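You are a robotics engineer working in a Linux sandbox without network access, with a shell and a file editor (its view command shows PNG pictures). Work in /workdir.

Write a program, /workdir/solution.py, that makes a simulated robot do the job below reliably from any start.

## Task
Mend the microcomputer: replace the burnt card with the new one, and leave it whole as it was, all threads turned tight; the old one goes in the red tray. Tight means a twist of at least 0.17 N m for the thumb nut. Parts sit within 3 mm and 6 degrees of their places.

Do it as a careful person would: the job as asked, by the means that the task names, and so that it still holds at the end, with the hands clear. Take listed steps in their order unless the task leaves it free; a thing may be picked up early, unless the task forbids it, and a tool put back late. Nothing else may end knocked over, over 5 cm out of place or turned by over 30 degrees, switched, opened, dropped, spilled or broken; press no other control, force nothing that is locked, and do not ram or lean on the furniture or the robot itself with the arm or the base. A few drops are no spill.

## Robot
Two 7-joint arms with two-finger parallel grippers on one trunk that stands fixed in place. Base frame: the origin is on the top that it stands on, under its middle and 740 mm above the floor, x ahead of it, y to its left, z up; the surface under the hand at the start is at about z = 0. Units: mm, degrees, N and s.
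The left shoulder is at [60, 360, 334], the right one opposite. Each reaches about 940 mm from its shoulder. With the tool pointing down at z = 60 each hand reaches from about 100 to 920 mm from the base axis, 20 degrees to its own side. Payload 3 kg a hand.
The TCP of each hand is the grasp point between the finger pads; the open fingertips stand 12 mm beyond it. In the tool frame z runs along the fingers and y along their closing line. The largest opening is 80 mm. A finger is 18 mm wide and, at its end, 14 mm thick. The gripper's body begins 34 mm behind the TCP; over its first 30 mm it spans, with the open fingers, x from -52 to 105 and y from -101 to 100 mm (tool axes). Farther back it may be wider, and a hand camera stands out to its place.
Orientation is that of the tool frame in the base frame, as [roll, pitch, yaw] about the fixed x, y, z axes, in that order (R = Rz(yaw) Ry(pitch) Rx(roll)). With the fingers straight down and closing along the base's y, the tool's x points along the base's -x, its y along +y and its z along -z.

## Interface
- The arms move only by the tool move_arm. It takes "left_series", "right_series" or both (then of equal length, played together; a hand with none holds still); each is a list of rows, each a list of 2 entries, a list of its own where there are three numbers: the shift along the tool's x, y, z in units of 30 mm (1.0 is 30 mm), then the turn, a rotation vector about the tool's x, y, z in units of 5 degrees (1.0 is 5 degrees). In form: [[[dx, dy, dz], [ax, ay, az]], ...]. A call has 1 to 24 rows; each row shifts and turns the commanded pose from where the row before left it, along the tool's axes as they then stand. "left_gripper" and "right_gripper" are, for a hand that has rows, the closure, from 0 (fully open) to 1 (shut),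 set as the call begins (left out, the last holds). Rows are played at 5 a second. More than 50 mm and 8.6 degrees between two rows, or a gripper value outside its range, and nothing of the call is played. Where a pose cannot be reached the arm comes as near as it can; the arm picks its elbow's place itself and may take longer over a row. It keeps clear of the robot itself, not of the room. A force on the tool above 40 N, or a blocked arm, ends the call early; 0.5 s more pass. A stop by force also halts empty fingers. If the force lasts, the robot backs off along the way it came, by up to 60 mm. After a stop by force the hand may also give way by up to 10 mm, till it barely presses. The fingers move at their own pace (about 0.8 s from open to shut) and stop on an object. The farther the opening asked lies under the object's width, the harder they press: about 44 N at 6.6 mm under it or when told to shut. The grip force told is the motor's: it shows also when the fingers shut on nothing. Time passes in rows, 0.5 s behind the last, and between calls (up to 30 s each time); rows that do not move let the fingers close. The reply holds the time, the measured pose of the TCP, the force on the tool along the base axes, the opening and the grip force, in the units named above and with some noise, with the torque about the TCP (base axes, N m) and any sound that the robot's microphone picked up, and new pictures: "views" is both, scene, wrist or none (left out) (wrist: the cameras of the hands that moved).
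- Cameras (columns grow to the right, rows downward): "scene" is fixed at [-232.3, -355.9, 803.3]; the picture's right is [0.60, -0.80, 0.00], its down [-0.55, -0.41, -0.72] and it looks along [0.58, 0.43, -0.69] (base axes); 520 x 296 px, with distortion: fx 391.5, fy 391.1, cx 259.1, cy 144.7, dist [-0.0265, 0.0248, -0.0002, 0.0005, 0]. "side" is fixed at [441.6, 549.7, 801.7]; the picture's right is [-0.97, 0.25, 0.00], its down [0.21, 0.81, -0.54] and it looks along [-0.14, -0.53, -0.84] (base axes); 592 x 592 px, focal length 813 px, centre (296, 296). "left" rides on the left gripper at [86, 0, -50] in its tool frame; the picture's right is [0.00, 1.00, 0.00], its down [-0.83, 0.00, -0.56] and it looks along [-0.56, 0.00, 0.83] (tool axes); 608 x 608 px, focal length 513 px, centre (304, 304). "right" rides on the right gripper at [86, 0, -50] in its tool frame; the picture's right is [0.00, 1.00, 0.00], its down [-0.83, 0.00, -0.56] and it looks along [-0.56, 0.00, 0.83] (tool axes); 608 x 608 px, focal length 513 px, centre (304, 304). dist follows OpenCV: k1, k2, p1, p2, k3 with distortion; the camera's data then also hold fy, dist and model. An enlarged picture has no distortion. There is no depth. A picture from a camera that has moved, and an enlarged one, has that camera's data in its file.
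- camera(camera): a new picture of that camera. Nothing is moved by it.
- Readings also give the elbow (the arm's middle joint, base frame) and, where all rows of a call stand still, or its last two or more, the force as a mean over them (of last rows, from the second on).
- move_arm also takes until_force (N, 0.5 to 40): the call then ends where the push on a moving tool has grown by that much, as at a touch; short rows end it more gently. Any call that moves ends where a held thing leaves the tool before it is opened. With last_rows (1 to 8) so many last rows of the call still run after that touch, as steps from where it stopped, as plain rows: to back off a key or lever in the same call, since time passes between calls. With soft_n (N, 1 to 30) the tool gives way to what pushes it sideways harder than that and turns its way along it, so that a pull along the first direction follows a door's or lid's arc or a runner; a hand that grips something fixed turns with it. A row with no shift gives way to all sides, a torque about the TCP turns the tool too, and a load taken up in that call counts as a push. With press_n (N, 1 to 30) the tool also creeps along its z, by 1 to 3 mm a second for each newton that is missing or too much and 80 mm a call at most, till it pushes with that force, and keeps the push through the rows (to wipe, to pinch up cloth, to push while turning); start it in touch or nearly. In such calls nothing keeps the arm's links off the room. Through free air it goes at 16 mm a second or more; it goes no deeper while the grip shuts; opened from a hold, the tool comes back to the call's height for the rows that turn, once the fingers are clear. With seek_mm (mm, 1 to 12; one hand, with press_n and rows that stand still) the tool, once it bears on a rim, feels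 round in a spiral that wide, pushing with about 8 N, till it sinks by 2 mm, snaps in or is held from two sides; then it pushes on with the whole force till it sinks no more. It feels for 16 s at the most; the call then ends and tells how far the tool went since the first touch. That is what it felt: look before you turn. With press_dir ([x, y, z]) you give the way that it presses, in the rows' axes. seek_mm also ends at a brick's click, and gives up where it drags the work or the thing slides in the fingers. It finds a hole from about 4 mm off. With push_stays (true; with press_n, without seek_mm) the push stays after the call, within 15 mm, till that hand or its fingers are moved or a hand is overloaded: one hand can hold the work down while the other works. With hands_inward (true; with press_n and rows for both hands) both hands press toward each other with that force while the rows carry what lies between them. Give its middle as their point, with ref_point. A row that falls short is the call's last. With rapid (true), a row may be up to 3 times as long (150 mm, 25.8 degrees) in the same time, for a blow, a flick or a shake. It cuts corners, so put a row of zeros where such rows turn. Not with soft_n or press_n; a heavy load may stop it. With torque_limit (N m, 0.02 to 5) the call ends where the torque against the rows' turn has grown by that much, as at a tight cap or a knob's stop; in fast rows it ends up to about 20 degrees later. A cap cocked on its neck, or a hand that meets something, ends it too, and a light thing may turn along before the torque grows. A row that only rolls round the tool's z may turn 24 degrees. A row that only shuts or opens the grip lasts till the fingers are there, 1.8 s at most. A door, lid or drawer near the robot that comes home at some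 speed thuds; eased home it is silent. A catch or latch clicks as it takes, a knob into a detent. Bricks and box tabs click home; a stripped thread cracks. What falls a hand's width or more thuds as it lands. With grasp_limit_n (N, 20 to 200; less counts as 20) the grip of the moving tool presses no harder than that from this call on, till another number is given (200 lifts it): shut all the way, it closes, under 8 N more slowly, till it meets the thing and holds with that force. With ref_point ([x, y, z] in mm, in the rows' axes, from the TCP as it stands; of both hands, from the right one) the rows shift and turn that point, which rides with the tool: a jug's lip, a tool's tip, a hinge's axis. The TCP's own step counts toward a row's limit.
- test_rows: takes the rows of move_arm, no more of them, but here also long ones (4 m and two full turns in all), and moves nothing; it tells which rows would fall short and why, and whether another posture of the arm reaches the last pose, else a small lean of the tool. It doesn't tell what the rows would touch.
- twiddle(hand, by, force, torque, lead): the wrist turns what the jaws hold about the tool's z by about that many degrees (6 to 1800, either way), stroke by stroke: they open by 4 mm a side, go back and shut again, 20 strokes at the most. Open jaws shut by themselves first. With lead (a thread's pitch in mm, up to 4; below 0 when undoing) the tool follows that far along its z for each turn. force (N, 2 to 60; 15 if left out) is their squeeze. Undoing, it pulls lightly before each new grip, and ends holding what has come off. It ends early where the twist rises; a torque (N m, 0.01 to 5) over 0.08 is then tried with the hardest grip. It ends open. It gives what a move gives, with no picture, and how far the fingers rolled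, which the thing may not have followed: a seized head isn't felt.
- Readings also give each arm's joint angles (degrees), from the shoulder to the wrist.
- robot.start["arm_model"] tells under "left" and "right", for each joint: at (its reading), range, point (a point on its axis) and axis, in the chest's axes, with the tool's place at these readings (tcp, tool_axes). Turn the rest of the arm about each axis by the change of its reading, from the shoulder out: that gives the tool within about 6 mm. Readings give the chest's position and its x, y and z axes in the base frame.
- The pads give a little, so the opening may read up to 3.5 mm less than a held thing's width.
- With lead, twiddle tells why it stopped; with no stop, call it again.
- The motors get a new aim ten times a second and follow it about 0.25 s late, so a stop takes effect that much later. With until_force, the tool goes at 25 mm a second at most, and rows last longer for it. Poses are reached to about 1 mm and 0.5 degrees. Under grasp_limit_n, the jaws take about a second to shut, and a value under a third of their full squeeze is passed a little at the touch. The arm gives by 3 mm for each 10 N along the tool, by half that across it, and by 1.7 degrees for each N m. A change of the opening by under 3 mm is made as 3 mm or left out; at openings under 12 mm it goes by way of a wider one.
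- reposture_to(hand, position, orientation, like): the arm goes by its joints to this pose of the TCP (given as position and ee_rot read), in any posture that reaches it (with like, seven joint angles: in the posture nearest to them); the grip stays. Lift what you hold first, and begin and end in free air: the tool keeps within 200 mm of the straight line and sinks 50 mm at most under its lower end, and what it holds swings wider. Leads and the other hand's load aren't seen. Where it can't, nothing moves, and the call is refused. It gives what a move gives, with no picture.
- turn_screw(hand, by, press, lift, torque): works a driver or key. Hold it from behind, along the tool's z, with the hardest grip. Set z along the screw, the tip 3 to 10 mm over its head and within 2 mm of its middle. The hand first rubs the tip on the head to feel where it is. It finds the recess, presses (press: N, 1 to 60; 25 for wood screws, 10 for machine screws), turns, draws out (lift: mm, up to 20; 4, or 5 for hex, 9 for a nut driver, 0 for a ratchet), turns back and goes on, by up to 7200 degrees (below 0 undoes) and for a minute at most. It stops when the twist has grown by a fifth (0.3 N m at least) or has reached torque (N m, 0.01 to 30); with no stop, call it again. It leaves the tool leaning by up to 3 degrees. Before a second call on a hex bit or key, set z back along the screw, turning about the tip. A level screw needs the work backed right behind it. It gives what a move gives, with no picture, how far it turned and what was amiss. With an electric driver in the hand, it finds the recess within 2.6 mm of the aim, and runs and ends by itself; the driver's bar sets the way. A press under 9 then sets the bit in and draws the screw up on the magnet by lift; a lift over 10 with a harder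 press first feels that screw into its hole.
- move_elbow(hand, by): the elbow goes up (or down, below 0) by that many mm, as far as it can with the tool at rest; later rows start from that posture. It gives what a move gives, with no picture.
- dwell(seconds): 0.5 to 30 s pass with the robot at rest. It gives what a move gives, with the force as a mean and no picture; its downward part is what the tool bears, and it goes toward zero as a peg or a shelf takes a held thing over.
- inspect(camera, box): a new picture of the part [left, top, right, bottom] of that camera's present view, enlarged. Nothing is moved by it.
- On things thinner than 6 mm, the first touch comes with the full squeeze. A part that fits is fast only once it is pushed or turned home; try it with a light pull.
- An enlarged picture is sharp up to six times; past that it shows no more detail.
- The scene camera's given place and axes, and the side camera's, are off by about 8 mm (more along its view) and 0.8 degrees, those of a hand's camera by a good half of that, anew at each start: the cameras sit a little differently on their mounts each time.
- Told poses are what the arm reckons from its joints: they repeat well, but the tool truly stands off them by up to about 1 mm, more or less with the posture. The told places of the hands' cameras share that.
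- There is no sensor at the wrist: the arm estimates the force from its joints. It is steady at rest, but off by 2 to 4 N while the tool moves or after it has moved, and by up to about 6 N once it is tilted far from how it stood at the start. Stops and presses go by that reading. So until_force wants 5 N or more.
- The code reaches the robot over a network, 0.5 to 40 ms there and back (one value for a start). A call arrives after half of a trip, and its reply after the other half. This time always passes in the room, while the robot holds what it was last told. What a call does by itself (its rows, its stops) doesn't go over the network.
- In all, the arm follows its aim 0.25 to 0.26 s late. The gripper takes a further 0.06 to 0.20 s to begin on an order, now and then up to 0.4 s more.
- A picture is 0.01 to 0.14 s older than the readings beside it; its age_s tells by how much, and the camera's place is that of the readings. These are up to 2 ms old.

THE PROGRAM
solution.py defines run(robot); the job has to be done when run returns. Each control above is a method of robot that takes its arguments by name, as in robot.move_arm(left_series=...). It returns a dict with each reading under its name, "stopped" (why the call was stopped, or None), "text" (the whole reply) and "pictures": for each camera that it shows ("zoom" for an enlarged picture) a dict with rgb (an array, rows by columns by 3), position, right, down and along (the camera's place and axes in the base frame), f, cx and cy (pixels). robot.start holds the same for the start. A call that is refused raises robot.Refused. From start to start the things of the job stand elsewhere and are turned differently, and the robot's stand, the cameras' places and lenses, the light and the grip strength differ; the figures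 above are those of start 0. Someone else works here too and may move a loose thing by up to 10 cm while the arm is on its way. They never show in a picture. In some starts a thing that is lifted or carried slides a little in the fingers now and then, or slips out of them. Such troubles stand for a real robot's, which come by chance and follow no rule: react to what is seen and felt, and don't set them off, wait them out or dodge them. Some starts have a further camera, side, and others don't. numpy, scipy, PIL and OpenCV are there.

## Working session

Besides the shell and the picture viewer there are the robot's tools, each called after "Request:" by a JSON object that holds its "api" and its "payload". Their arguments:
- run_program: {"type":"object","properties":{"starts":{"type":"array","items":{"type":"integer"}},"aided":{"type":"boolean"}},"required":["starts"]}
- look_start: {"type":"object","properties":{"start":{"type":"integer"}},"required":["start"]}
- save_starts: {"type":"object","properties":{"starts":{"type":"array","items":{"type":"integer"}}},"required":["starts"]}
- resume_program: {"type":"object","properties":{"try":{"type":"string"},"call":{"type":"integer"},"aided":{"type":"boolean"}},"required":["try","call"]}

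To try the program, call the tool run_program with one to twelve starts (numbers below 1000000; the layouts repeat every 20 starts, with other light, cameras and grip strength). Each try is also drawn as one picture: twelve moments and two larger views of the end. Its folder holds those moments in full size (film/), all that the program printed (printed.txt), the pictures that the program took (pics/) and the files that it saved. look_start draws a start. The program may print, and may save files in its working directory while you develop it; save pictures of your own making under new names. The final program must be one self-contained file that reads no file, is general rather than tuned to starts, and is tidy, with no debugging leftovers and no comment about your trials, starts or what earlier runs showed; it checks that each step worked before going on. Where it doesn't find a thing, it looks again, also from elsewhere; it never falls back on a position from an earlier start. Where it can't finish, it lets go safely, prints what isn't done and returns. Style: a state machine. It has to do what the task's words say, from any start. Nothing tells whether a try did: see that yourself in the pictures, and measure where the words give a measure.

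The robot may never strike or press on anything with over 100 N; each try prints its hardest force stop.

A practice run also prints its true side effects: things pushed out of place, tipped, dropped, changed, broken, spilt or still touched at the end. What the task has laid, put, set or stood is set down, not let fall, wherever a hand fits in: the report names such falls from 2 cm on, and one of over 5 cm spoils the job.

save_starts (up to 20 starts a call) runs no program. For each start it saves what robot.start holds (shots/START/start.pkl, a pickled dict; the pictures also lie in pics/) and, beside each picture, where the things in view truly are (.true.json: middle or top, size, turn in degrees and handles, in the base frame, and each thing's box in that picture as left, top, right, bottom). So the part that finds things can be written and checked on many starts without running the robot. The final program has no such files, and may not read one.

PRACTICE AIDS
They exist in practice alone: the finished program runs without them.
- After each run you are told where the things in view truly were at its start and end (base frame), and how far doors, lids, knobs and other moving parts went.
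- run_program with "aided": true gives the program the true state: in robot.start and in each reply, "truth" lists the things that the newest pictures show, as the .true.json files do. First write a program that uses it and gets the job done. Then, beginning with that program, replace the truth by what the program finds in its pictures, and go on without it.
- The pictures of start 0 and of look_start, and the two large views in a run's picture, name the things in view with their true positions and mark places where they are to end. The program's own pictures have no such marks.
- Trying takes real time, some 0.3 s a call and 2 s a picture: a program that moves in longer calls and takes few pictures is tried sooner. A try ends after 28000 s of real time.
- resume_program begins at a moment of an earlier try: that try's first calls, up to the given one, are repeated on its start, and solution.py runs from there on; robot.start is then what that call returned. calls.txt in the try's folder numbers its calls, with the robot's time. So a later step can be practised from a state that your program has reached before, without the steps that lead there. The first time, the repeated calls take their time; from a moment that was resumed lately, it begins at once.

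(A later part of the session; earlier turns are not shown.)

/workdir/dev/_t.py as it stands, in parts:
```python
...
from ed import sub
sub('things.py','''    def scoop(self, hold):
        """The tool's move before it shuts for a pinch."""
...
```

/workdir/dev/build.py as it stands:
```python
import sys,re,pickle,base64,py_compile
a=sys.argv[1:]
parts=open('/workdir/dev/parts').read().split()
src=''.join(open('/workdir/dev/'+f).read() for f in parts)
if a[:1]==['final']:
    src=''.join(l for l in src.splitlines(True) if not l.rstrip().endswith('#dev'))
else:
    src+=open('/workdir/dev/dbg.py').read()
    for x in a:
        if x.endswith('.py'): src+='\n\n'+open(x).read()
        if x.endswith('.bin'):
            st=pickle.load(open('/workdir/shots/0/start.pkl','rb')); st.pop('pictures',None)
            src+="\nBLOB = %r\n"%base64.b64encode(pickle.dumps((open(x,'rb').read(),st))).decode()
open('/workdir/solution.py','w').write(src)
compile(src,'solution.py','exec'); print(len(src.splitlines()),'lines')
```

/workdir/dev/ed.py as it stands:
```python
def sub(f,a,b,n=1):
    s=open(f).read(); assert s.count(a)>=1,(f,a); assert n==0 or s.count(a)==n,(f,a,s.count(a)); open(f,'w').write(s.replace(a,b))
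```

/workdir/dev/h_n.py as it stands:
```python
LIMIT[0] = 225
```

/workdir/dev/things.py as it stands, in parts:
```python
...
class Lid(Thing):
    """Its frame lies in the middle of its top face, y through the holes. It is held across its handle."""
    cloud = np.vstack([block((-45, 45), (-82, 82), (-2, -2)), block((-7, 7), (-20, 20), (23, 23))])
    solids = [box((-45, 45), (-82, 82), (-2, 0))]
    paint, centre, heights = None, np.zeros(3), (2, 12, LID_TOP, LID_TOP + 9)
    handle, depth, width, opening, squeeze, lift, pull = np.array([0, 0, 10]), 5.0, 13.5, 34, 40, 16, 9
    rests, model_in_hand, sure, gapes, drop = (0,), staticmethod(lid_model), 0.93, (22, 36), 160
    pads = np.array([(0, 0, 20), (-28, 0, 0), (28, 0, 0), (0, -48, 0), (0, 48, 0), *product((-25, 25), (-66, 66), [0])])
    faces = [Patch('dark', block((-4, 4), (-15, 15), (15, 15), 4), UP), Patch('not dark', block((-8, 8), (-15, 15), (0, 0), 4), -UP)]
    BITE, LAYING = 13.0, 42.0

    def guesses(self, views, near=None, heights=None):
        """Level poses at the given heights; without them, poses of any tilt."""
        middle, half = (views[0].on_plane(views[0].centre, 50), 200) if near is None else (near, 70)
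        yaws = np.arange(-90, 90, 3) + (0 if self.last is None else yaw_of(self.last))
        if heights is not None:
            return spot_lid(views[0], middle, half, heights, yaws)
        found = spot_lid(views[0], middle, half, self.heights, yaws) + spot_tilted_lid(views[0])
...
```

```bash
cd /workdir/dev; cat lq.sh; ./lq.sh 032_start158 173 240 190 | head -90
```

```text
#!/bin/bash
# lg.sh run from to [width]  : compact log between call numbers
awk -v a=${2:-0} -v b=${3:-99999} '{ if (match($0,/^  #[0-9]+/)) n=substr($0,4,RLENGTH-3)+0; if (n>=a && n<=b) print }' /workdir/runs/$1/log.txt | grep -v ' picture ' | sed -e 's/ q\[[^]]*\]//' -e 's/stopped in row [0-9]* ([a-z]* hand): //' -e 's/the force on the tool changed by as much as was asked[^|]*/TOUCH/' -e 's/the torque grew by the amount asked[^|]*/TORQUE/' -e 's/stops so far: [0-9]*, the hardest at [0-9]* N//' -e 's/^ *//' -e 's/\.00\b//g' | sed -e 's/hardest press of base, trunk or arm so far: [0-9]* N | stops so far: [0-9]*//' | grep -v -E "refit|TRUE (cage|lid|.* nut)|in hand" | cut -c1-${4:-150}
#174 t312.7 L travel<views_of<locate p[307.7 160.2 165.0] y-100.1 F[1.1, -0.7, -0.6] T0.19 w80.2 
#176 t315.3 L travel<views_of<locate p[312.3 156.8 165.0] y-180.0 F[0.0, -0.8, -0.7] T0.01 w80.2 
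#177 t316.2 L raise_elbow<travel<views_of p[312.4 157.0 164.9] y-179.7 F[0.0, -0.9, -0.7] T0.0 w80.2 left hand out of reach, approached as far as the arm can: row 1
examine lid [307.8 157.   15. ] 1.41 [336.73 118.50 24.74 | 179.99 -3.79 -167.06]
pinch right 33.5 worst 999 36 [311.23 186.93 32.29 | 150.01 3.79 12.94]
#179 t323.4 L travel<withdraw<use p[228.6 89.3 359.9] y-90.8 F[0.1, -0.2, 1.5] T0.02 w80.2 
#180 t325.6 L swing<stand_by<withdraw p[440.5 360.0 400.0] y0.1 F[1.5, -0.9, -1.8] T0.13 w80.2 
#181 t328.9 L swing<stand_by<withdraw p[111.3 947.5 399.7] y84.7 F[2.4, -1.3, -2.8] T-0.05 w80.2 
#182 t332.8 R swing<use<fish p[440.4 -360.1 399.9] y0.1 F[-0.5, 0.1, 0.1] T0.08 w35.7 
#183 t335.5 R swing<use<fish p[228.5 90.0 359.4] y89.4 F[0.8, -1.0, 0.2] T0.15 w35.7 
#184 t339.9 R travel<fish<bring_out p[308.9 208.7 150.7] y195.4 F[-0.7, -0.8, 0.0] T0.0 w35.7 
#185 t341.3 R go<travel<fish p[308.4 209.6 71.0] y195.2 F[0.5, 0.5, 0.3] T0.1 w35.7 
#186 t342.0 R go<approach<fish p[308.9 204.6 62.3] y194.6 F[-0.4, 0.6, 1.6] T0.04 w35.7 
#187 t343.8 R feel<approach<fish p[312.0 189.5 37.7] y195.2 F[0.7, 0.6, 1.0] T0.13 w35.7 
#188 t345.3 R feel<approach<fish p[310.9 186.9 32.9] y195.2 F[0.9, 0.1, 1.7] T-0.02 w35.7 
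#189 t346.5 R shut<fish<bring_out p[311.2 187.6 36.0] y195.0 F[0.2, 0.6, 6.9] T0.05 w12.5 
#190 t352.0 R feel<fish<bring_out p[310.6 184.8 92.7] y195.0 F[0.6, -1.1, 0.2] T-0.04 w5.7 
#191 t357.3 R feel<fish<bring_out p[309.9 183.0 151.5] y195.2 F[0.7, 0.5, -1.8] T0.03 w2.7 
#192 t361.1 R feel<fish<bring_out p[309.6 182.1 191.0] y195.2 F[0.5, -0.1, -1.1] T0.08 w2.7 
spot [308 404 0 | 0 0 180]
routes [ 335. 1090. 1116. 1162. 1272. 1182.  440.  304.  971. 1301. 1268. 1448. 1468. 1260.  969.  277. 1106.]
#193 t367.1 R travel<fish<bring_out p[308.0 402.7 186.9] y180.3 F[0.7, -0.2, -1.0] T0.26 w2.7 
#194 t370.9 R feel<fish<bring_out p[308.0 403.5 152.6] y180.1 F[1.0, -1.1, 0.9] T0.31 w0.0 the held thing left the tool; the commanded pose is now the measured one
TROUBLE put the lid aside the lid slipped out of the fingers
#195 t373.2 R feel<back_off p[308.1 403.6 197.3] y180.1 F[0.3, -0.1, -0.7] T0.2 w0.0 
STATE put the lid aside call 195
#196 t377.1 R travel<withdraw<use p[228.8 89.2 359.5] y89.3 F[-0.1, 0.9, 0.9] T-0.01 w0.0 
#197 t380.7 R swing<stand_by<withdraw p[440.1 -360.7 399.6] y0.0 F[0.2, 0.2, 0.1] T0.18 w0.0 
#198 t383.9 R swing<stand_by<withdraw p[111.3 -948.2 399.9] y-84.8 F[1.4, 0.7, 0.1] T0.07 w0.0 
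#199 t387.0 L swing<use<views_of p[439.9 358.8 399.8] y-0.2 F[1.2, 0.6, 0.7] T0.02 w80.2 
#200 t389.4 L swing<use<views_of p[228.6 89.6 360.3] y-90.6 F[1.4, 2.0, -1.1] T-0.04 w80.2 
#201 t392.6 L travel<views_of<locate p[363.3 436.7 156.0] y-19.8 F[0.5, -1.3, -2.3] T-0.18 w80.2 
#203 t395.9 L travel<views_of<locate p[325.8 494.6 159.6] y-100.5 F[-0.1, -2.6, -1.4] T-0.02 w80.2 
#204 t397.6 L raise_elbow<travel<views_of p[325.7 494.3 159.5] y-100.2 F[-0.4, 0.5, -2.1] T0.08 w80.2 left hand out of reach, approached as far as the arm can: row 1
examine lid [318.03 452.77  15.  ] 1.51 [329.84 428.34 2.71 | 0.04 0.06 174.47]
drag left 31.5 [334.39 428.34 44.20 | 180 -20 180] [336.32 449.90 44.20 | 180 -20 135]
#206 t407.4 L travel<drag<bring_out p[334.3 428.3 150.3] y0.1 F[0.2, -0.7, -2.4] T-0.04 w12.2 
#207 t408.9 L raise_elbow<travel<drag p[334.4 428.5 150.2] y-0.0 F[0.3, -1.2, -1.1] T-0.09 w12.2 left hand out of reach, approached as far as the arm can: row 1
#208 t410.2 L go<travel<drag p[334.4 428.0 89.1] y0.1 F[-0.6, -1.4, -0.1] T0.02 w12.2 
#209 t412.4 L feel<drag<bring_out p[334.5 428.0 52.2] y-0.0 F[0.5, -1.2, -2.1] T-0.08 w12.2 
#210 t415.6 L feel<drag<bring_out p[334.3 427.9 39.5] y0.0 F[0.4, 0.5, -0.4] T0.05 w12.2 TOUCH
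#211 t417.3 L drag<bring_out<take p[336.2 436.5 39.4] y-6.0 F[-2.2, -1.4, 0.8] T-0.14 w12.2  | the force on the tool passed its limit at 40 N (the readings are from after the stop); the comm
#212 t418.6 L go<drag<bring_out p[335.6 436.2 84.4] y-6.0 F[0.2, -1.1, -2.6] T-0.19 w12.2 
#213 t419.6 L go<rise<travel p[336.4 435.8 150.0] y-6.0 F[-0.5, -1.1, -2.0] T-0.14 w12.2 
#214 t420.8 L travel<views_of<locate p[377.9 437.1 150.2] y-20.1 F[-0.5, -0.6, -1.0] T-0.14 w80.2 
#215 t421.5 L go<travel<views_of p[378.3 436.4 144.9] y-20.0 F[0.7, 0.0, -0.8] T-0.01 w80.2 
#217 t422.3 L go<rise<travel p[378.5 436.0 149.3] y-19.9 F[1.9, 0.4, -2.4] T-0.02 w80.2 
#218 t425.6 L travel<views_of<locate p[339.8 495.5 149.9] y-100.0 F[0.8, 1.3, -1.4] T0.02 w80.2 
#219 t426.4 L go<travel<views_of p[340.6 494.9 147.2] y-99.9 F[0.2, 0.6, -0.7] T0.06 w80.2 
examine lid [333.1  453.12   2.71] 1.49 [331.96 433.79 2.72 | -0 0.14 174.03]
drag left 34.0 [308.39 435.15 24.22 | 180 -20 160] [345.97 470.52 24.22 | -180 -20 140]
#221 t432.9 L go<rise<travel p[340.6 494.4 150.3] y-99.9 F[0.0, 1.3, -3.1] T0.04 w80.2 
#222 t436.4 L travel<drag<bring_out p[308.4 436.2 150.3] y-20.0 F[2.4, 1.0, -4.4] T-0.03 w11.8 
#223 t438.1 L raise_elbow<travel<drag p[308.2 435.8 149.9] y-20.1 F[1.2, -1.3, -2.1] T-0.14 w11.8 left hand out of reach, approached as far as the arm can: row 1 | 
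#224 t439.6 L go<travel<drag p[308.8 435.4 69.9] y-20.1 F[1.2, -2.0, 0.7] T0.0 w11.8 
#225 t441.8 L feel<drag<bring_out p[308.6 435.5 31.9] y-20.0 F[0.7, -0.1, -1.2] T-0.01 w11.8 
#226 t445.3 L feel<drag<bring_out p[308.8 435.7 17.7] y-20.0 F[1.0, -1.0, -1.9] T0.02 w11.8  | TOUCH
#227 t446.5 L drag<bring_out<take p[312.3 437.9 17.8] y-20.0 F[0.8, -0.2, -1.0] T-0.06 w11.4  | the force on the tool passed its limit at 40 N (the readings are from after the stop); the com
#228 t447.6 L go<drag<bring_out p[311.5 437.8 62.8] y-20.0 F[2.5, -1.5, -1.9] T-0.09 w11.8 
#229 t448.9 L go<rise<travel p[311.9 437.0 149.6] y-20.1 F[0.6, -0.4, -1.5] T-0.13 w11.8 
#230 t450.2 L travel<views_of<locate p[365.1 462.9 153.1] y-20.2 F[-0.7, -0.2, -1.1] T0.06 w80.2 
#232 t452.8 L travel<views_of<locate p[367.7 465.0 152.6] y-99.9 F[2.2, -0.1, -1.6] T-0.07 w80.2 
examine lid [367.66 461.19   2.72] 1.49 [336.77 435.51 2.45 | 0.04 -0.01 173.10]
drag left 38.6 [307.51 375.92 23.95 | 180 -20 -140] [324.59 416.91 23.95 | -180 -20 -160]
#234 t462.7 L travel<drag<bring_out p[308.1 376.2 150.3] y40.2 F[1.5, -1.4, -1.0] T-0.07 w11.8 
#235 t463.9 L raise_elbow<travel<drag p[308.1 376.0 150.1] y40.0 F[0.8, 1.0, -1.7] T0.06 w11.8 left hand out of reach, approached as far as the arm can: row 1 | 
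Traceback (most recent call last):
File "solution.py", line 2319, in develop
job.run(d['state'])
~~~~~~~^^^^^^^^^^^^
File "solution.py", line 1414, in run
state = action(*things) or (names + [None])[names.index(state) + 1]
~~~~~~^^^^^^^^^
File "solution.py", line 2005, in park
self.take(thing)
~~~~~~~~~^^^^^^^
File "solution.py", line 1795, in take
if tight < 55 or moves == 3 or not self.bring_out(thing, tight):
~~~~~~~~~~~~~~^^^^^^^^^^^^^^
File "solution.py", line 1787, in bring_out
return ((thing is self.lid or not loose) and self.fish(thing, tight - 10)) or (loose and self.drag(thing))
~~~~~~~~~^^^^^^^
File "solution.py", line 1728, in drag
self.travel(raised(path[0], 45), opening=PRESS_OPENING)
~~~~~~~~~~~^^^^^^^^^^^^^^^^^^^^^^^^^^^^^^^^^^^^^^^^^^^^
File "solution.py", line 1487, in travel
arm.descend(goal) if arm.load else arm.go(goal, 20)
~~~~~~^^^^^^^^^^
File "solution.py", line 658, in go
self.go_along(self.path((self.T, goal), step), step, **options)
```

```bash
cd /workdir/dev; ./py <<'EOF'
from ed import sub
sub('things.py','BITE, LAYING = 13.0, 42.0','BITE, LAYING = 13.0, 32.0')
EOF
echo 'LIMIT[0] = 235' > h_n.py; python build.py ../runs/030_start158/state_0173.bin h_n.py
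```

```text
2333 lines
```

Request:
{"api": "resume_program", "payload": {"try": "030_start158", "call": 173, "aided": true}}

```text
start 158: the program ran to its end; ended at 477 s after 62 calls; force stops 0; side effects: cage lid is still touched; picture: runs/034_start158/film.png
truly, at the start (base frame, mm): cage lid middle [230.0, 90.0, 115.0], turned -90.0 degrees; processor card middle [230.0, 132.0, 66.0], turned -90.0 degrees; new card middle [102.0, 117.0, 41.0], turned -128.0 degrees; program card middle [230.0, 76.0, 66.0], turned -90.0 degrees; serial card middle [230.0, 48.0, 66.0], turned -90.0 degrees; thumb nut middle [230.0, 162.0, 114.0], turned -90.0 degrees; thumb nut middle [230.0, 18.0, 114.0], turned -90.0 degrees; burnt card middle [230.0, 104.0, 66.0], turned -90.0 degrees; red tray top [263.0, -102.0, 4.0], turned 118.0 degrees; leaflet middle [515.0, 185.0, 133.0], turned -85.0 degrees; white rig board middle [373.0, -260.0, 11.0], turned -88.0 degrees; leaflet middle [590.0, -420.0, 133.0], turned -90.0 degrees; red tray middle [263.0, -102.0, 13.0], turned -62.0 degrees; red rig board middle [283.0, -260.0, 11.0], turned -93.0 degrees; nylon spacer middle [211.0, -207.0, 8.0], turned -90.0 degrees
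truly, at the end (base frame, mm): cage lid middle [293.0, 324.0, 52.0], turned 165.0 degrees; processor card middle [229.0, 132.0, 66.0], turned -89.0 degrees; new card middle [102.0, 117.0, 41.0], turned -128.0 degrees; program card middle [229.0, 76.0, 66.0], turned -89.0 degrees; serial card middle [230.0, 48.0, 66.0], turned -89.0 degrees; thumb nut middle [293.0, 245.0, 9.0], turned -58.0 degrees; thumb nut middle [355.0, -28.0, 9.0], turned -30.0 degrees; burnt card middle [229.0, 104.0, 66.0], turned -89.0 degrees; red tray top [263.0, -102.0, 4.0], turned 118.0 degrees; card cage middle [229.0, 90.0, 58.0], turned -89.0 degrees; leaflet middle [515.0, 185.0, 133.0], turned -85.0 degrees; card stand middle [102.0, 118.0, 22.0], turned -128.0 degrees; red tray middle [263.0, -102.0, 13.0], turned -62.0 degrees; teal t-shirt middle [255.0, 790.0, 24.0], its own corners (two of the hem, then the upper outer ends) [[271.0, 781.0, 28.0], [63.0, 824.0, 2.0], [185.0, 892.0, 1.0], [266.0, 888.0, 69.0]], the middle of its top edge [187.0, 943.0, 24.0], 21% lying open
truly, parts that move: white kit box left side turns from 90 (shut) to 0 (open) degrees: 0 at the start, 0 to 0 on the way, 0 at the end; white kit box left back ear turns from 90 (shut) to 0 (open) degrees: 0 at the start, 0 to 0 on the way, 0 at the end; white kit box left front ear turns from 90 (shut) to 0 (open) degrees: -0 at the start, -0 to -0 on the way, -0 at the end
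put the lid aside: the right hand did not get where it was sent
put the lid aside: the right hand did not get where it was sent
CRASH RuntimeError('call limit')
```

```bash
cd /workdir/dev; ./lq.sh 034_start158 186 240 210 | head -70
```

```text
#186 t341.9 R go<approach<fish p[309.4 204.1 62.8] y194.7 F[-0.1, 0.1, 0.4] T0.09 w35.7 
#187 t343.6 R feel<approach<fish p[309.9 190.0 37.0] y195.3 F[0.5, 0.4, 0.8] T0.15 w35.7 
#188 t344.9 R feel<approach<fish p[311.8 187.1 32.5] y195.4 F[0.7, 0.7, 1.6] T0.05 w35.7 
#189 t350.5 R shut<fish<bring_out p[312.0 187.3 34.9] y195.4 F[1.8, 0.5, 5.4] T0.13 w13.7 
#190 t355.8 R feel<fish<bring_out p[311.1 185.5 92.5] y195.3 F[0.4, -1.0, 0.2] T0.0 w5.7 
#191 t361.2 R feel<fish<bring_out p[310.4 183.9 150.6] y195.4 F[0.7, 0.2, -1.5] T0.06 w2.7 
#192 t364.9 R feel<fish<bring_out p[310.4 182.8 190.9] y195.4 F[1.0, 0.4, -1.5] T-0.03 w2.7 
spot [308 324 0 | 0 0 -135]
routes [ 293. 1025. 1077. 1090. 1255. 1180.  400.  291.  354. 1292. 1308. 1275. 1375. 1249.  410.  342.  492.]
#193 t366.1 R go<rise<travel p[310.5 182.6 215.3] y195.4 F[0.9, 0.0, -1.4] T-0.04 w2.7 
#194 t370.4 R travel<fish<bring_out p[308.9 323.9 206.1] y224.6 F[0.8, -1.3, -1.5] T0.01 w2.7 
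#195 t371.4 R raise_elbow<travel<fish p[308.5 324.3 206.4] y224.6 F[0.5, -0.4, -1.5] T0.04 w2.7 right hand out of reach, approached as far as the arm can: row 1
#196 t376.8 R feel<fish<bring_out p[308.1 324.8 158.8] y224.6 F[0.3, 1.1, -0.4] T0.17 w2.7 
#197 t379.7 R feel<fish<bring_out p[306.9 325.7 136.6] y225.0 F[0.7, -0.4, 2.8] T0.16 w2.7 
#198 t380.9 R open<release<fish p[307.2 325.5 135.3] y225.0 F[0.2, -0.5, -0.3] T0.12 w33.8 
#199 t382.2 R go<release<fish p[323.9 308.8 173.1] y225.0 F[0.6, 0.2, 0.1] T0.1 w33.8 
routes [ 291.  300.  330. 1221. 1344. 1185.  282.  276.  276. 1259. 1322. 1428. 1494. 1327.  283.  282.  379.]
#200 t387.6 R travel<views_of<locate p[328.2 249.0 196.9] y79.9 F[0.2, -1.1, 0.0] T0.12 w79.4 
#201 t388.8 R travel<views_of<locate p[284.6 308.3 216.6] y80.1 F[0.4, -0.5, 0.2] T0.19 w79.4 right hand out of reach, approached as far as the arm can: row 3 (row 3: the arm would meet the other arm; short by 
#202 t396.6 R travel<views_of<locate p[327.2 249.7 196.1] y218.3 F[1.0, -0.2, 0.0] T0.14 w79.4 
#203 t399.9 R travel<views_of<locate p[323.4 309.0 173.0] y224.9 F[-0.6, -0.8, 0.5] T0.08 w79.4 
TROUBLE put the lid aside the right hand did not get where it was sent
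#204 t400.9 R raise_elbow<back_off p[323.6 309.1 173.2] y224.9 F[-0.2, -0.6, 0.7] T0.19 w79.4 right hand out of reach, approached as far as the arm can: row 1
#205 t407.3 R back_off p[323.2 309.3 319.5] y224.9 F[0.7, -0.2, -1.1] T0.16 w79.4 
#206 t411.6 R swing<back_off p[228.7 89.9 319.8] y89.5 F[-0.3, 0.3, 1.0] T0.15 w79.4 
STATE put the lid aside call 206
#207 t413.9 R travel<views_of<locate p[306.6 323.2 220.2] y119.8 F[-1.0, -0.5, 0.7] T0.05 w79.4 
routes [ 360. 1117. 1278. 1330. 1444. 1391.  352.  324.  343. 1393. 1320. 1469. 1478. 1456.  525.  326.  430.]
#209 t417.1 R travel<views_of<locate p[300.1 320.8 223.6] y60.2 F[0.0, -0.5, -1.2] T0.23 w79.4 right hand out of reach, approached as far as the arm can: row 13 (row 13: the arm would meet the other arm; short 
#210 t423.4 R travel<views_of<locate p[306.6 322.4 220.5] y119.9 F[0.0, -0.6, -0.7] T0.12 w79.4 
TROUBLE put the lid aside the right hand did not get where it was sent
#211 t428.0 R back_off p[306.4 322.9 320.1] y119.8 F[1.2, -0.1, -0.3] T0.14 w79.4 
#212 t430.2 R swing<back_off p[228.6 88.8 319.2] y89.6 F[0.1, 0.4, 0.4] T0.24 w79.4 
STATE put the lid aside call 212
#213 t432.6 R travel<views_of<locate p[307.4 323.4 219.8] y119.9 F[0.6, -0.2, -0.2] T0.14 w79.4 
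routes [ 359. 1117. 1278. 1330. 1431. 1391.  352.  324.  343. 1383. 1320. 1469. 1478. 1456.  525.  326.  430.]
#215 t435.8 R travel<views_of<locate p[299.9 322.6 224.8] y59.9 F[1.0, -1.9, 0.1] T0.1 w79.4 right hand out of reach, approached as far as the arm can: row 13 (row 13: the arm would meet the other arm; short by
#216 t442.3 R travel<views_of<locate p[307.4 323.1 219.5] y120.0 F[0.5, 0.1, 0.3] T0.08 w79.4 
TROUBLE put the lid aside the right hand did not get where it was sent
#217 t446.8 R back_off p[307.2 323.0 320.7] y120.0 F[-0.4, 0.9, -0.6] T0.12 w79.4 
#218 t449.1 R swing<back_off p[228.7 88.6 319.8] y89.5 F[-0.5, 1.0, 0.6] T0.11 w79.4 
STATE put the lid aside call 218
#219 t451.3 R travel<views_of<locate p[306.5 324.2 218.7] y120.1 F[-0.7, -1.0, 0.4] T0.21 w79.4 
routes [ 357. 1252. 1292. 1268. 1432. 1261.  344.  323.  352. 1401. 1321. 1478. 1478. 1446.  343.  326.  451.]
#221 t455.5 R travel<views_of<locate p[288.5 360.2 226.2] y179.7 F[0.6, -0.2, -0.1] T0.06 w79.4 
#222 t456.3 R raise_elbow<travel<views_of p[288.7 359.8 226.0] y179.7 F[0.7, -0.2, 0.0] T0.06 w79.4 right hand out of reach, approached as far as the arm can: row 1
examine lid [285.04 360.38  75.95] 1.47 [286.67 360.14 2.69 | 0.11 0.04 -136.43]
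grip right 56.3 tight 0 [286.67 360.14 17.69 | 180 0 -46.43]
grip right 56.3 tight 0 [286.67 360.14 17.69 | 180 0 -46.43]
routes [ 383. 1326. 1337. 1491. 1482. 1481.  943.  335.  352. 1443. 1355. 1555. 1535. 1535.  896.  314.  448.]
#224 t464.6 R travel<take<park p[289.0 352.8 150.7] y133.5 F[0.1, -1.2, 0.4] T0.11 w34.2 right hand out of reach, approached as far as the arm can: row 16 (row 16: the arm would meet the other arm; short by 8.0
#225 t465.5 R raise_elbow<travel<take p[289.1 352.7 150.8] y133.6 F[0.4, -1.5, 0.7] T0.12 w34.2 right hand out of reach, approached as far as the arm can: row 1
#226 t467.0 R go<travel<take p[287.1 360.4 62.8] y133.6 F[-0.4, 0.7, 1.1] T0.18 w34.2 
#228 t468.3 R go<approach<grasp p[285.7 359.7 51.9] y133.6 F[-0.3, -0.3, 1.9] T0.26 w34.2 
#229 t470.1 R feel<approach<grasp p[287.6 360.5 23.9] y133.6 F[0.7, 0.1, 0.6] T0.14 w34.2 
#230 t471.6 R feel<approach<grasp p[285.5 359.8 17.2] y133.6 F[0.4, 0.1, 0.6] T0.23 w34.2 
#231 t472.7 R shut<grasp<take p[285.6 359.7 17.2] y133.6 F[0.1, 0.3, 0.5] T0.17 w13.7 
#232 t474.7 R feel<lift<take p[286.0 360.3 33.5] y133.6 F[0.1, 0.0, -1.5] T0.21 w13.7 
hold [0.56 0.58 14.52 | 179.83 0.19 90.34] lean 0.2 share 0.99
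spot [292 324 0 | 0 0 165]
#234 t475.8 R go<rise<travel p[285.9 359.8 56.4] y133.6 F[-0.2, -0.2, -0.2] T0.22 w13.7 
#235 t477.1 R travel<touch_bench<put_down p[291.9 324.4 56.5] y165.3 F[0.0, 1.0, -1.9] T0.03 w13.7 
Traceback (most recent call last):
File "solution.py", line 2321, in develop
job.run(d['state'])
~~~~~~~^^^^^^^^^^^^
File "solution.py", line 1413, in run
state = action(*things) or (names + [None])[names.index(state) + 1]
~~~~~~^^^^^^^^^
File "solution.py", line 2008, in park
```

View /workdir/runs/034_start158/film.png

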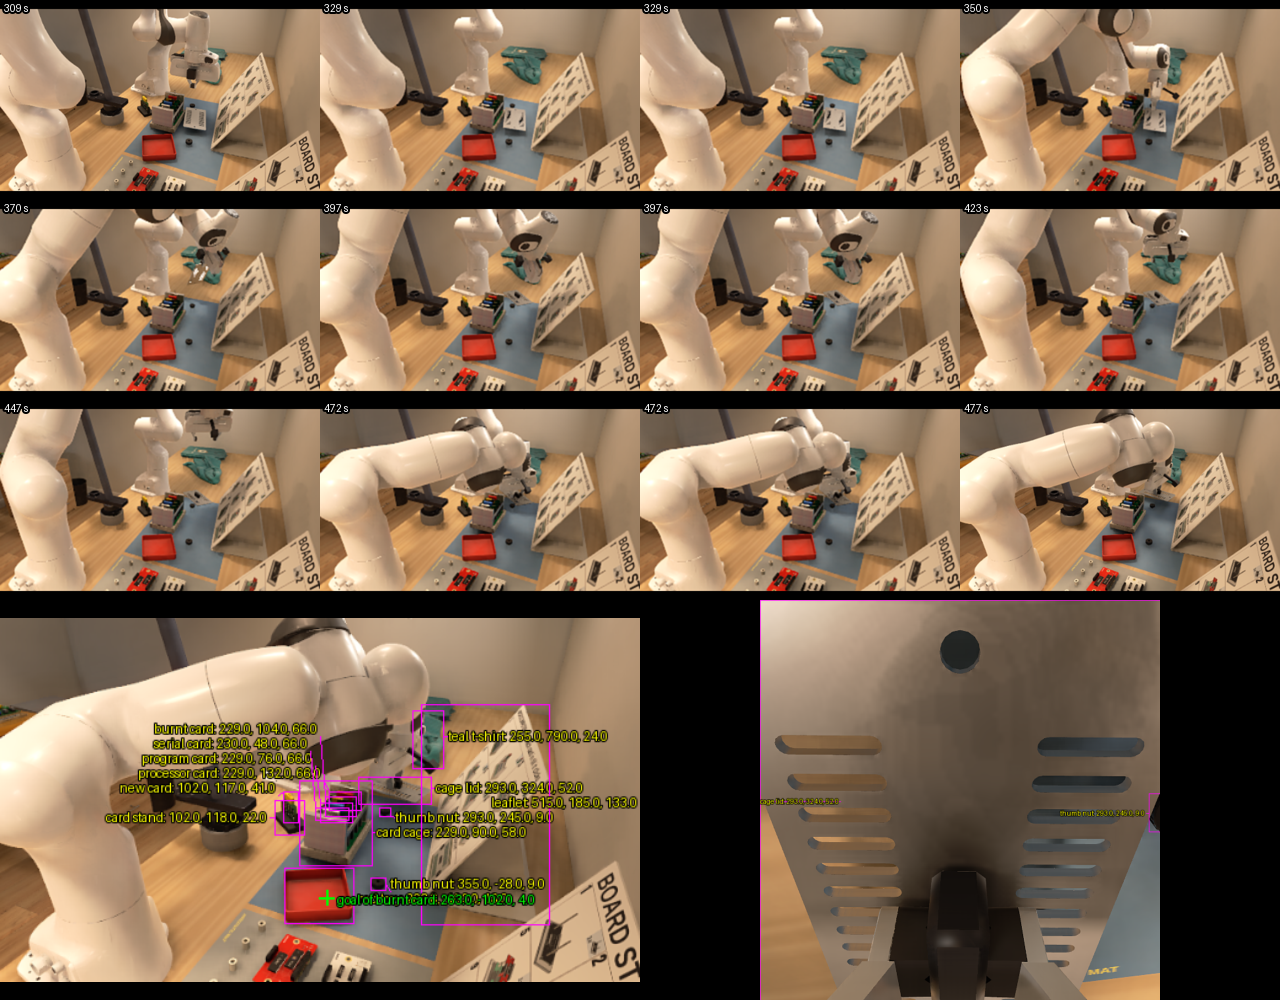

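```bash
cd /workdir/dev; ls ../runs/034_start158/*.bin; echo 'LIMIT[0] = 750' > h_n.py; python build.py ../runs/034_start158/state_0218.bin h_n.py
```

```text
../runs/034_start158/state_0173.bin
../runs/034_start158/state_0206.bin
../runs/034_start158/state_0212.bin
../runs/034_start158/state_0218.bin
2333 lines
```

Request:
{"api": "resume_program", "payload": {"try": "034_start158", "call": 218, "aided": true}}

```text
start 158: the program ran to its end; ended at 1428 s after 497 calls; force stops 2, the hardest at 40 N; side effects: none; picture: runs/035_start158/film.png
truly, at the start (base frame, mm): cage lid middle [230.0, 90.0, 115.0], turned -90.0 degrees; processor card middle [230.0, 132.0, 66.0], turned -90.0 degrees; new card middle [102.0, 117.0, 41.0], turned -128.0 degrees; program card middle [230.0, 76.0, 66.0], turned -90.0 degrees; serial card middle [230.0, 48.0, 66.0], turned -90.0 degrees; thumb nut middle [230.0, 162.0, 114.0], turned -90.0 degrees; thumb nut middle [230.0, 18.0, 114.0], turned -90.0 degrees; burnt card middle [230.0, 104.0, 66.0], turned -90.0 degrees; red tray top [263.0, -102.0, 4.0], turned 118.0 degrees; leaflet middle [515.0, 185.0, 133.0], turned -85.0 degrees; white rig board middle [373.0, -260.0, 11.0], turned -88.0 degrees; leaflet middle [590.0, -420.0, 133.0], turned -90.0 degrees; red tray middle [263.0, -102.0, 13.0], turned -62.0 degrees; red rig board middle [283.0, -260.0, 11.0], turned -93.0 degrees; nylon spacer middle [211.0, -207.0, 8.0], turned -90.0 degrees
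truly, at the end (base frame, mm): cage lid middle [229.0, 91.0, 115.0], turned -89.0 degrees; processor card middle [228.0, 133.0, 66.0], turned -89.0 degrees; new card middle [229.0, 105.0, 66.0], turned -89.0 degrees; program card middle [229.0, 77.0, 66.0], turned -89.0 degrees; serial card middle [229.0, 49.0, 66.0], turned -89.0 degrees; thumb nut middle [228.0, 163.0, 114.0], turned 128.0 degrees; thumb nut middle [230.0, 19.0, 114.0], turned -176.0 degrees; burnt card middle [257.0, -116.0, 7.0], turned -122.0 degrees; red tray top [263.0, -102.0, 4.0], turned 118.0 degrees; pink chip case middle [217.0, -954.0, 10.0], turned -95.0 degrees; white kit box left side middle [108.0, -1032.0, 2.0], turned to 0.0 degrees (shut 90.0, open 0.0); black cartridge middle [220.0, -876.0, 9.0], turned -84.0 degrees; white kit box left back ear middle [203.0, -1032.0, 2.0], turned to 0.0 degrees (shut 90.0, open 0.0); white kit box left front ear middle [10.0, -1032.0, 2.0], turned to -0.0 degrees (shut 90.0, open 0.0); teal t-shirt middle [255.0, 790.0, 24.0], its own corners (two of the hem, then the upper outer ends) [[271.0, 781.0, 28.0], [63.0, 824.0, 2.0], [185.0, 892.0, 1.0], [266.0, 888.0, 69.0]], the middle of its top edge [187.0, 943.0, 24.0], 21% lying open; white kit box middle [108.0, -1140.0, 2.0], turned -90.0 degrees
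truly, parts that move: white kit box left side turns from 90 (shut) to 0 (open) degrees: 0 at the start, 0 to 0 on the way, 0 at the end; white kit box left back ear turns from 90 (shut) to 0 (open) degrees: 0 at the start, 0 to 0 on the way, 0 at the end; white kit box left front ear turns from 90 (shut) to 0 (open) degrees: -0 at the start, -0 to -0 on the way, -0 at the end
put the lid aside: the right hand did not get where it was sent
put the lid aside: there is no way to take the lid
put the lid aside: there is no way to take the lid
The microcomputer is mended.
```

```bash
cd /workdir/dev; ./lq.sh 035_start158 236 330 170 | grep -v -E "routes|raise_elbow|go<|hold|share" | head -70; grep -n "limit at 40" ../runs/035_start158/log.txt | cut -c1-200
```

```text
#237 t509.2 L feel<drag<bring_out p[291.6 358.9 52.4] y-10.0 F[1.8, -1.6, 0.0] T-0.05 w12.2 
#238 t512.3 L feel<drag<bring_out p[290.8 358.6 39.7] y-10.1 F[0.1, -1.2, 2.0] T0.0 w12.2 TOUCH
#239 t517.5 L drag<bring_out<take p[308.7 320.6 39.3] y35.2 F[0.3, 1.1, 6.4] T-0.16 w12.5 
#242 t522.6 L travel<views_of<locate p[328.5 276.0 149.8] y-60.0 F[-0.4, -0.1, -0.9] T-0.09 w80.2 
#246 t529.2 L travel<views_of<locate p[343.7 332.8 156.3] y-160.2 F[1.0, -0.4, -3.8] T0.0 w80.2 
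examine lid [304.03 318.53   2.93] 1.48 [292.92 342.36 2.30 | 0.09 -0.36 -134.76]
drag left 23.9 [297.20 340.81 43.80 | 180 -20 160] [306.61 321.19 43.80 | 180 -20 -155]
#251 t543.2 L travel<drag<bring_out p[330.4 294.4 149.5] y-19.7 F[-0.9, 0.1, -1.1] T-0.22 w11.8 
#252 t544.1 L travel<drag<bring_out p[297.1 340.2 149.4] y-19.8 F[0.2, -1.6, -1.3] T-0.22 w11.8 
#255 t548.8 L feel<drag<bring_out p[297.4 340.6 51.5] y-20.2 F[-2.8, -1.1, -2.1] T-0.15 w11.8 
#256 t551.3 L feel<drag<bring_out p[297.7 340.7 42.4] y-20.2 F[2.2, -1.4, -1.6] T-0.05 w11.8 TOUCH
#257 t554.2 L drag<bring_out<take p[307.3 321.7 39.6] y25.1 F[1.2, 2.6, 14.7] T-0.01 w11.8 
#260 t559.1 L travel<views_of<locate p[326.5 277.7 150.6] y-60.5 F[2.1, -1.1, -3.1] T-0.02 w80.2 
#265 t566.5 L travel<views_of<locate p[341.8 333.4 149.5] y-159.7 F[0.4, -1.2, -3.8] T0.1 w80.2 
examine lid [302.49 319.27   2.3 ] 1.55 [293.60 339.93 2.43 | 0.10 -0.26 -134.64]
drag left 24.2 [316.76 356.93 23.93 | 180 -20 140] [307.52 345.23 23.93 | -180 -20 -175]
#269 t580.3 L travel<drag<bring_out p[317.3 357.5 149.7] y-40.2 F[0.0, -0.7, -3.1] T-0.07 w11.8 
#272 t584.8 L feel<drag<bring_out p[316.6 357.8 32.3] y-40.0 F[1.4, -2.1, -0.4] T-0.1 w11.8 
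#273 t588.3 L feel<drag<bring_out p[316.3 357.8 17.8] y-40.0 F[0.7, -0.6, 0.9] T0.01 w11.8 TOUCH
#274 t591.2 L drag<bring_out<take p[308.6 346.1 17.5] y5.3 F[2.2, -2.1, 6.8] T0.05 w11.8 
#277 t595.7 L travel<views_of<locate p[327.7 275.5 150.7] y-60.0 F[1.9, 0.6, -1.2] T-0.01 w79.8 
#282 t603.3 L travel<views_of<locate p[343.2 331.2 149.7] y-160.3 F[0.1, -1.7, -1.1] T0.01 w79.8 
examine lid [303.17 316.83   2.43] 1.5 [285.12 324.03 2.34 | 0.14 -0.27 -132.70]
TROUBLE put the lid aside there is no way to take the lid
#285 t610.5 L feel<back_off p[342.8 331.1 191.3] y-160.3 F[0.5, 0.5, -0.4] T-0.08 w79.8 
STATE put the lid aside call 285
drag left 28.4 [289.60 323.25 43.84 | 180 -20 170] [311.95 317.08 43.84 | 180 -20 -145]
#286 t618.5 L travel<drag<bring_out p[343.6 262.5 150.1] y-22.7 F[0.4, -0.6, -2.7] T0.01 w12.5 
#287 t620.0 L travel<drag<bring_out p[289.1 322.8 149.8] y-9.8 F[2.3, -0.6, -3.9] T-0.16 w12.5 
#290 t624.6 L feel<drag<bring_out p[289.5 323.1 51.2] y-10.0 F[0.9, -0.1, -3.8] T0.02 w12.5 
#291 t627.5 L feel<drag<bring_out p[289.6 323.3 39.8] y-10.0 F[0.1, -0.7, -1.2] T-0.14 w12.5 TOUCH
#292 t630.5 L drag<bring_out<take p[312.1 318.2 36.6] y35.1 F[0.2, -0.7, 4.7] T0.01 w12.5 
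#295 t635.6 L travel<views_of<locate p[332.7 273.0 149.6] y-60.3 F[0.3, 0.6, -3.5] T0.08 w80.2 
#300 t642.0 L travel<views_of<locate p[340.7 341.7 151.1] y-140.2 F[0.7, 1.1, -0.2] T-0.03 w80.2 
examine lid [308.22 314.47   2.34] 1.52 [293.19 321.97 2.57 | 0.15 -0.16 -131.87]
drag left 33.5 [315.36 339.90 24.07 | 180 -20 140] [305.76 373.42 24.07 | -180 -20 -175]
#305 t656.7 L travel<drag<bring_out p[354.4 417.0 149.6] y-40.0 F[1.7, -2.1, -0.5] T-0.03 w12.2 
#306 t657.9 L travel<drag<bring_out p[314.6 339.7 150.3] y-40.1 F[-0.5, 0.4, -2.1] T-0.05 w12.2 
#308 t661.6 L feel<drag<bring_out p[315.1 340.2 31.7] y-40.0 F[1.1, -1.9, -1.1] T-0.05 w12.2 
#309 t664.2 L feel<drag<bring_out p[316.1 339.9 22.6] y-40.0 F[1.9, 1.4, -0.6] T0.07 w12.2 TOUCH
#310 t665.8 L drag<bring_out<take p[316.7 349.1 17.5] y-35.5 F[1.7, -1.2, -1.2] T-0.08 w12.2  | the force on the tool passed its limit at 40 N (the readings are from afte
#313 t669.2 L travel<views_of<locate p[339.7 314.1 149.5] y-40.1 F[0.9, -0.4, -2.2] T0.0 w79.8 
#317 t675.2 L travel<views_of<locate p[342.9 359.5 150.5] y-160.1 F[0.0, 0.1, -2.2] T-0.02 w79.8 
examine lid [302.76 345.07   2.57] 1.54 [292.75 321.86 2.62 | 0.05 -0.28 -131.85]
drag left 34.4 [263.60 350.07 26.26 | 180 -35 150] [261.76 344.29 26.26 | -180 -35 -165]
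#322 t690.4 L travel<drag<bring_out p[356.3 225.0 149.6] y-47.9 F[0.6, 0.1, -1.3] T-0.09 w12.2 
#323 t692.6 L travel<drag<bring_out p[263.2 349.7 149.6] y-30.2 F[2.0, -2.6, -2.3] T-0.14 w12.2 
#326 t697.5 L feel<drag<bring_out p[263.7 350.6 34.6] y-29.8 F[2.2, 0.2, -3.3] T0.01 w12.2 
#327 t701.0 L feel<drag<bring_out p[264.2 350.4 18.4] y-30.0 F[0.1, -0.8, -2.2] T-0.11 w12.2  | TOUCH
#328 t704.0 L drag<bring_out<take p[260.9 345.6 18.1] y15.2 F[-3.1, 0.6, 6.7] T-0.12 w11.8 
125:  #310 t665.8 L drag<bring_out<take p[316.7 349.1 17.5] y-35.5 F[1.7, -1.2, -1.2] T-0.08 w12.2 q[4, 12, -2, 165, -29, 21, -3] stops so far: 1, the hardest at 40 N | stopped in row 6 (left hand): t
239:  #397 t853.6 L drag<bring_out<take p[293.2 310.4 17.8] y-29.2 F[0.4, 1.6, -1.4] T-0.03 w12.2 q[8, 11, 2, 168, -19, 20, 1] stops so far: 2, the hardest at 40 N | stopped in row 11 (left hand): the
```

```bash
cd /workdir/dev; python build.py
```

```text
2328 lines
```

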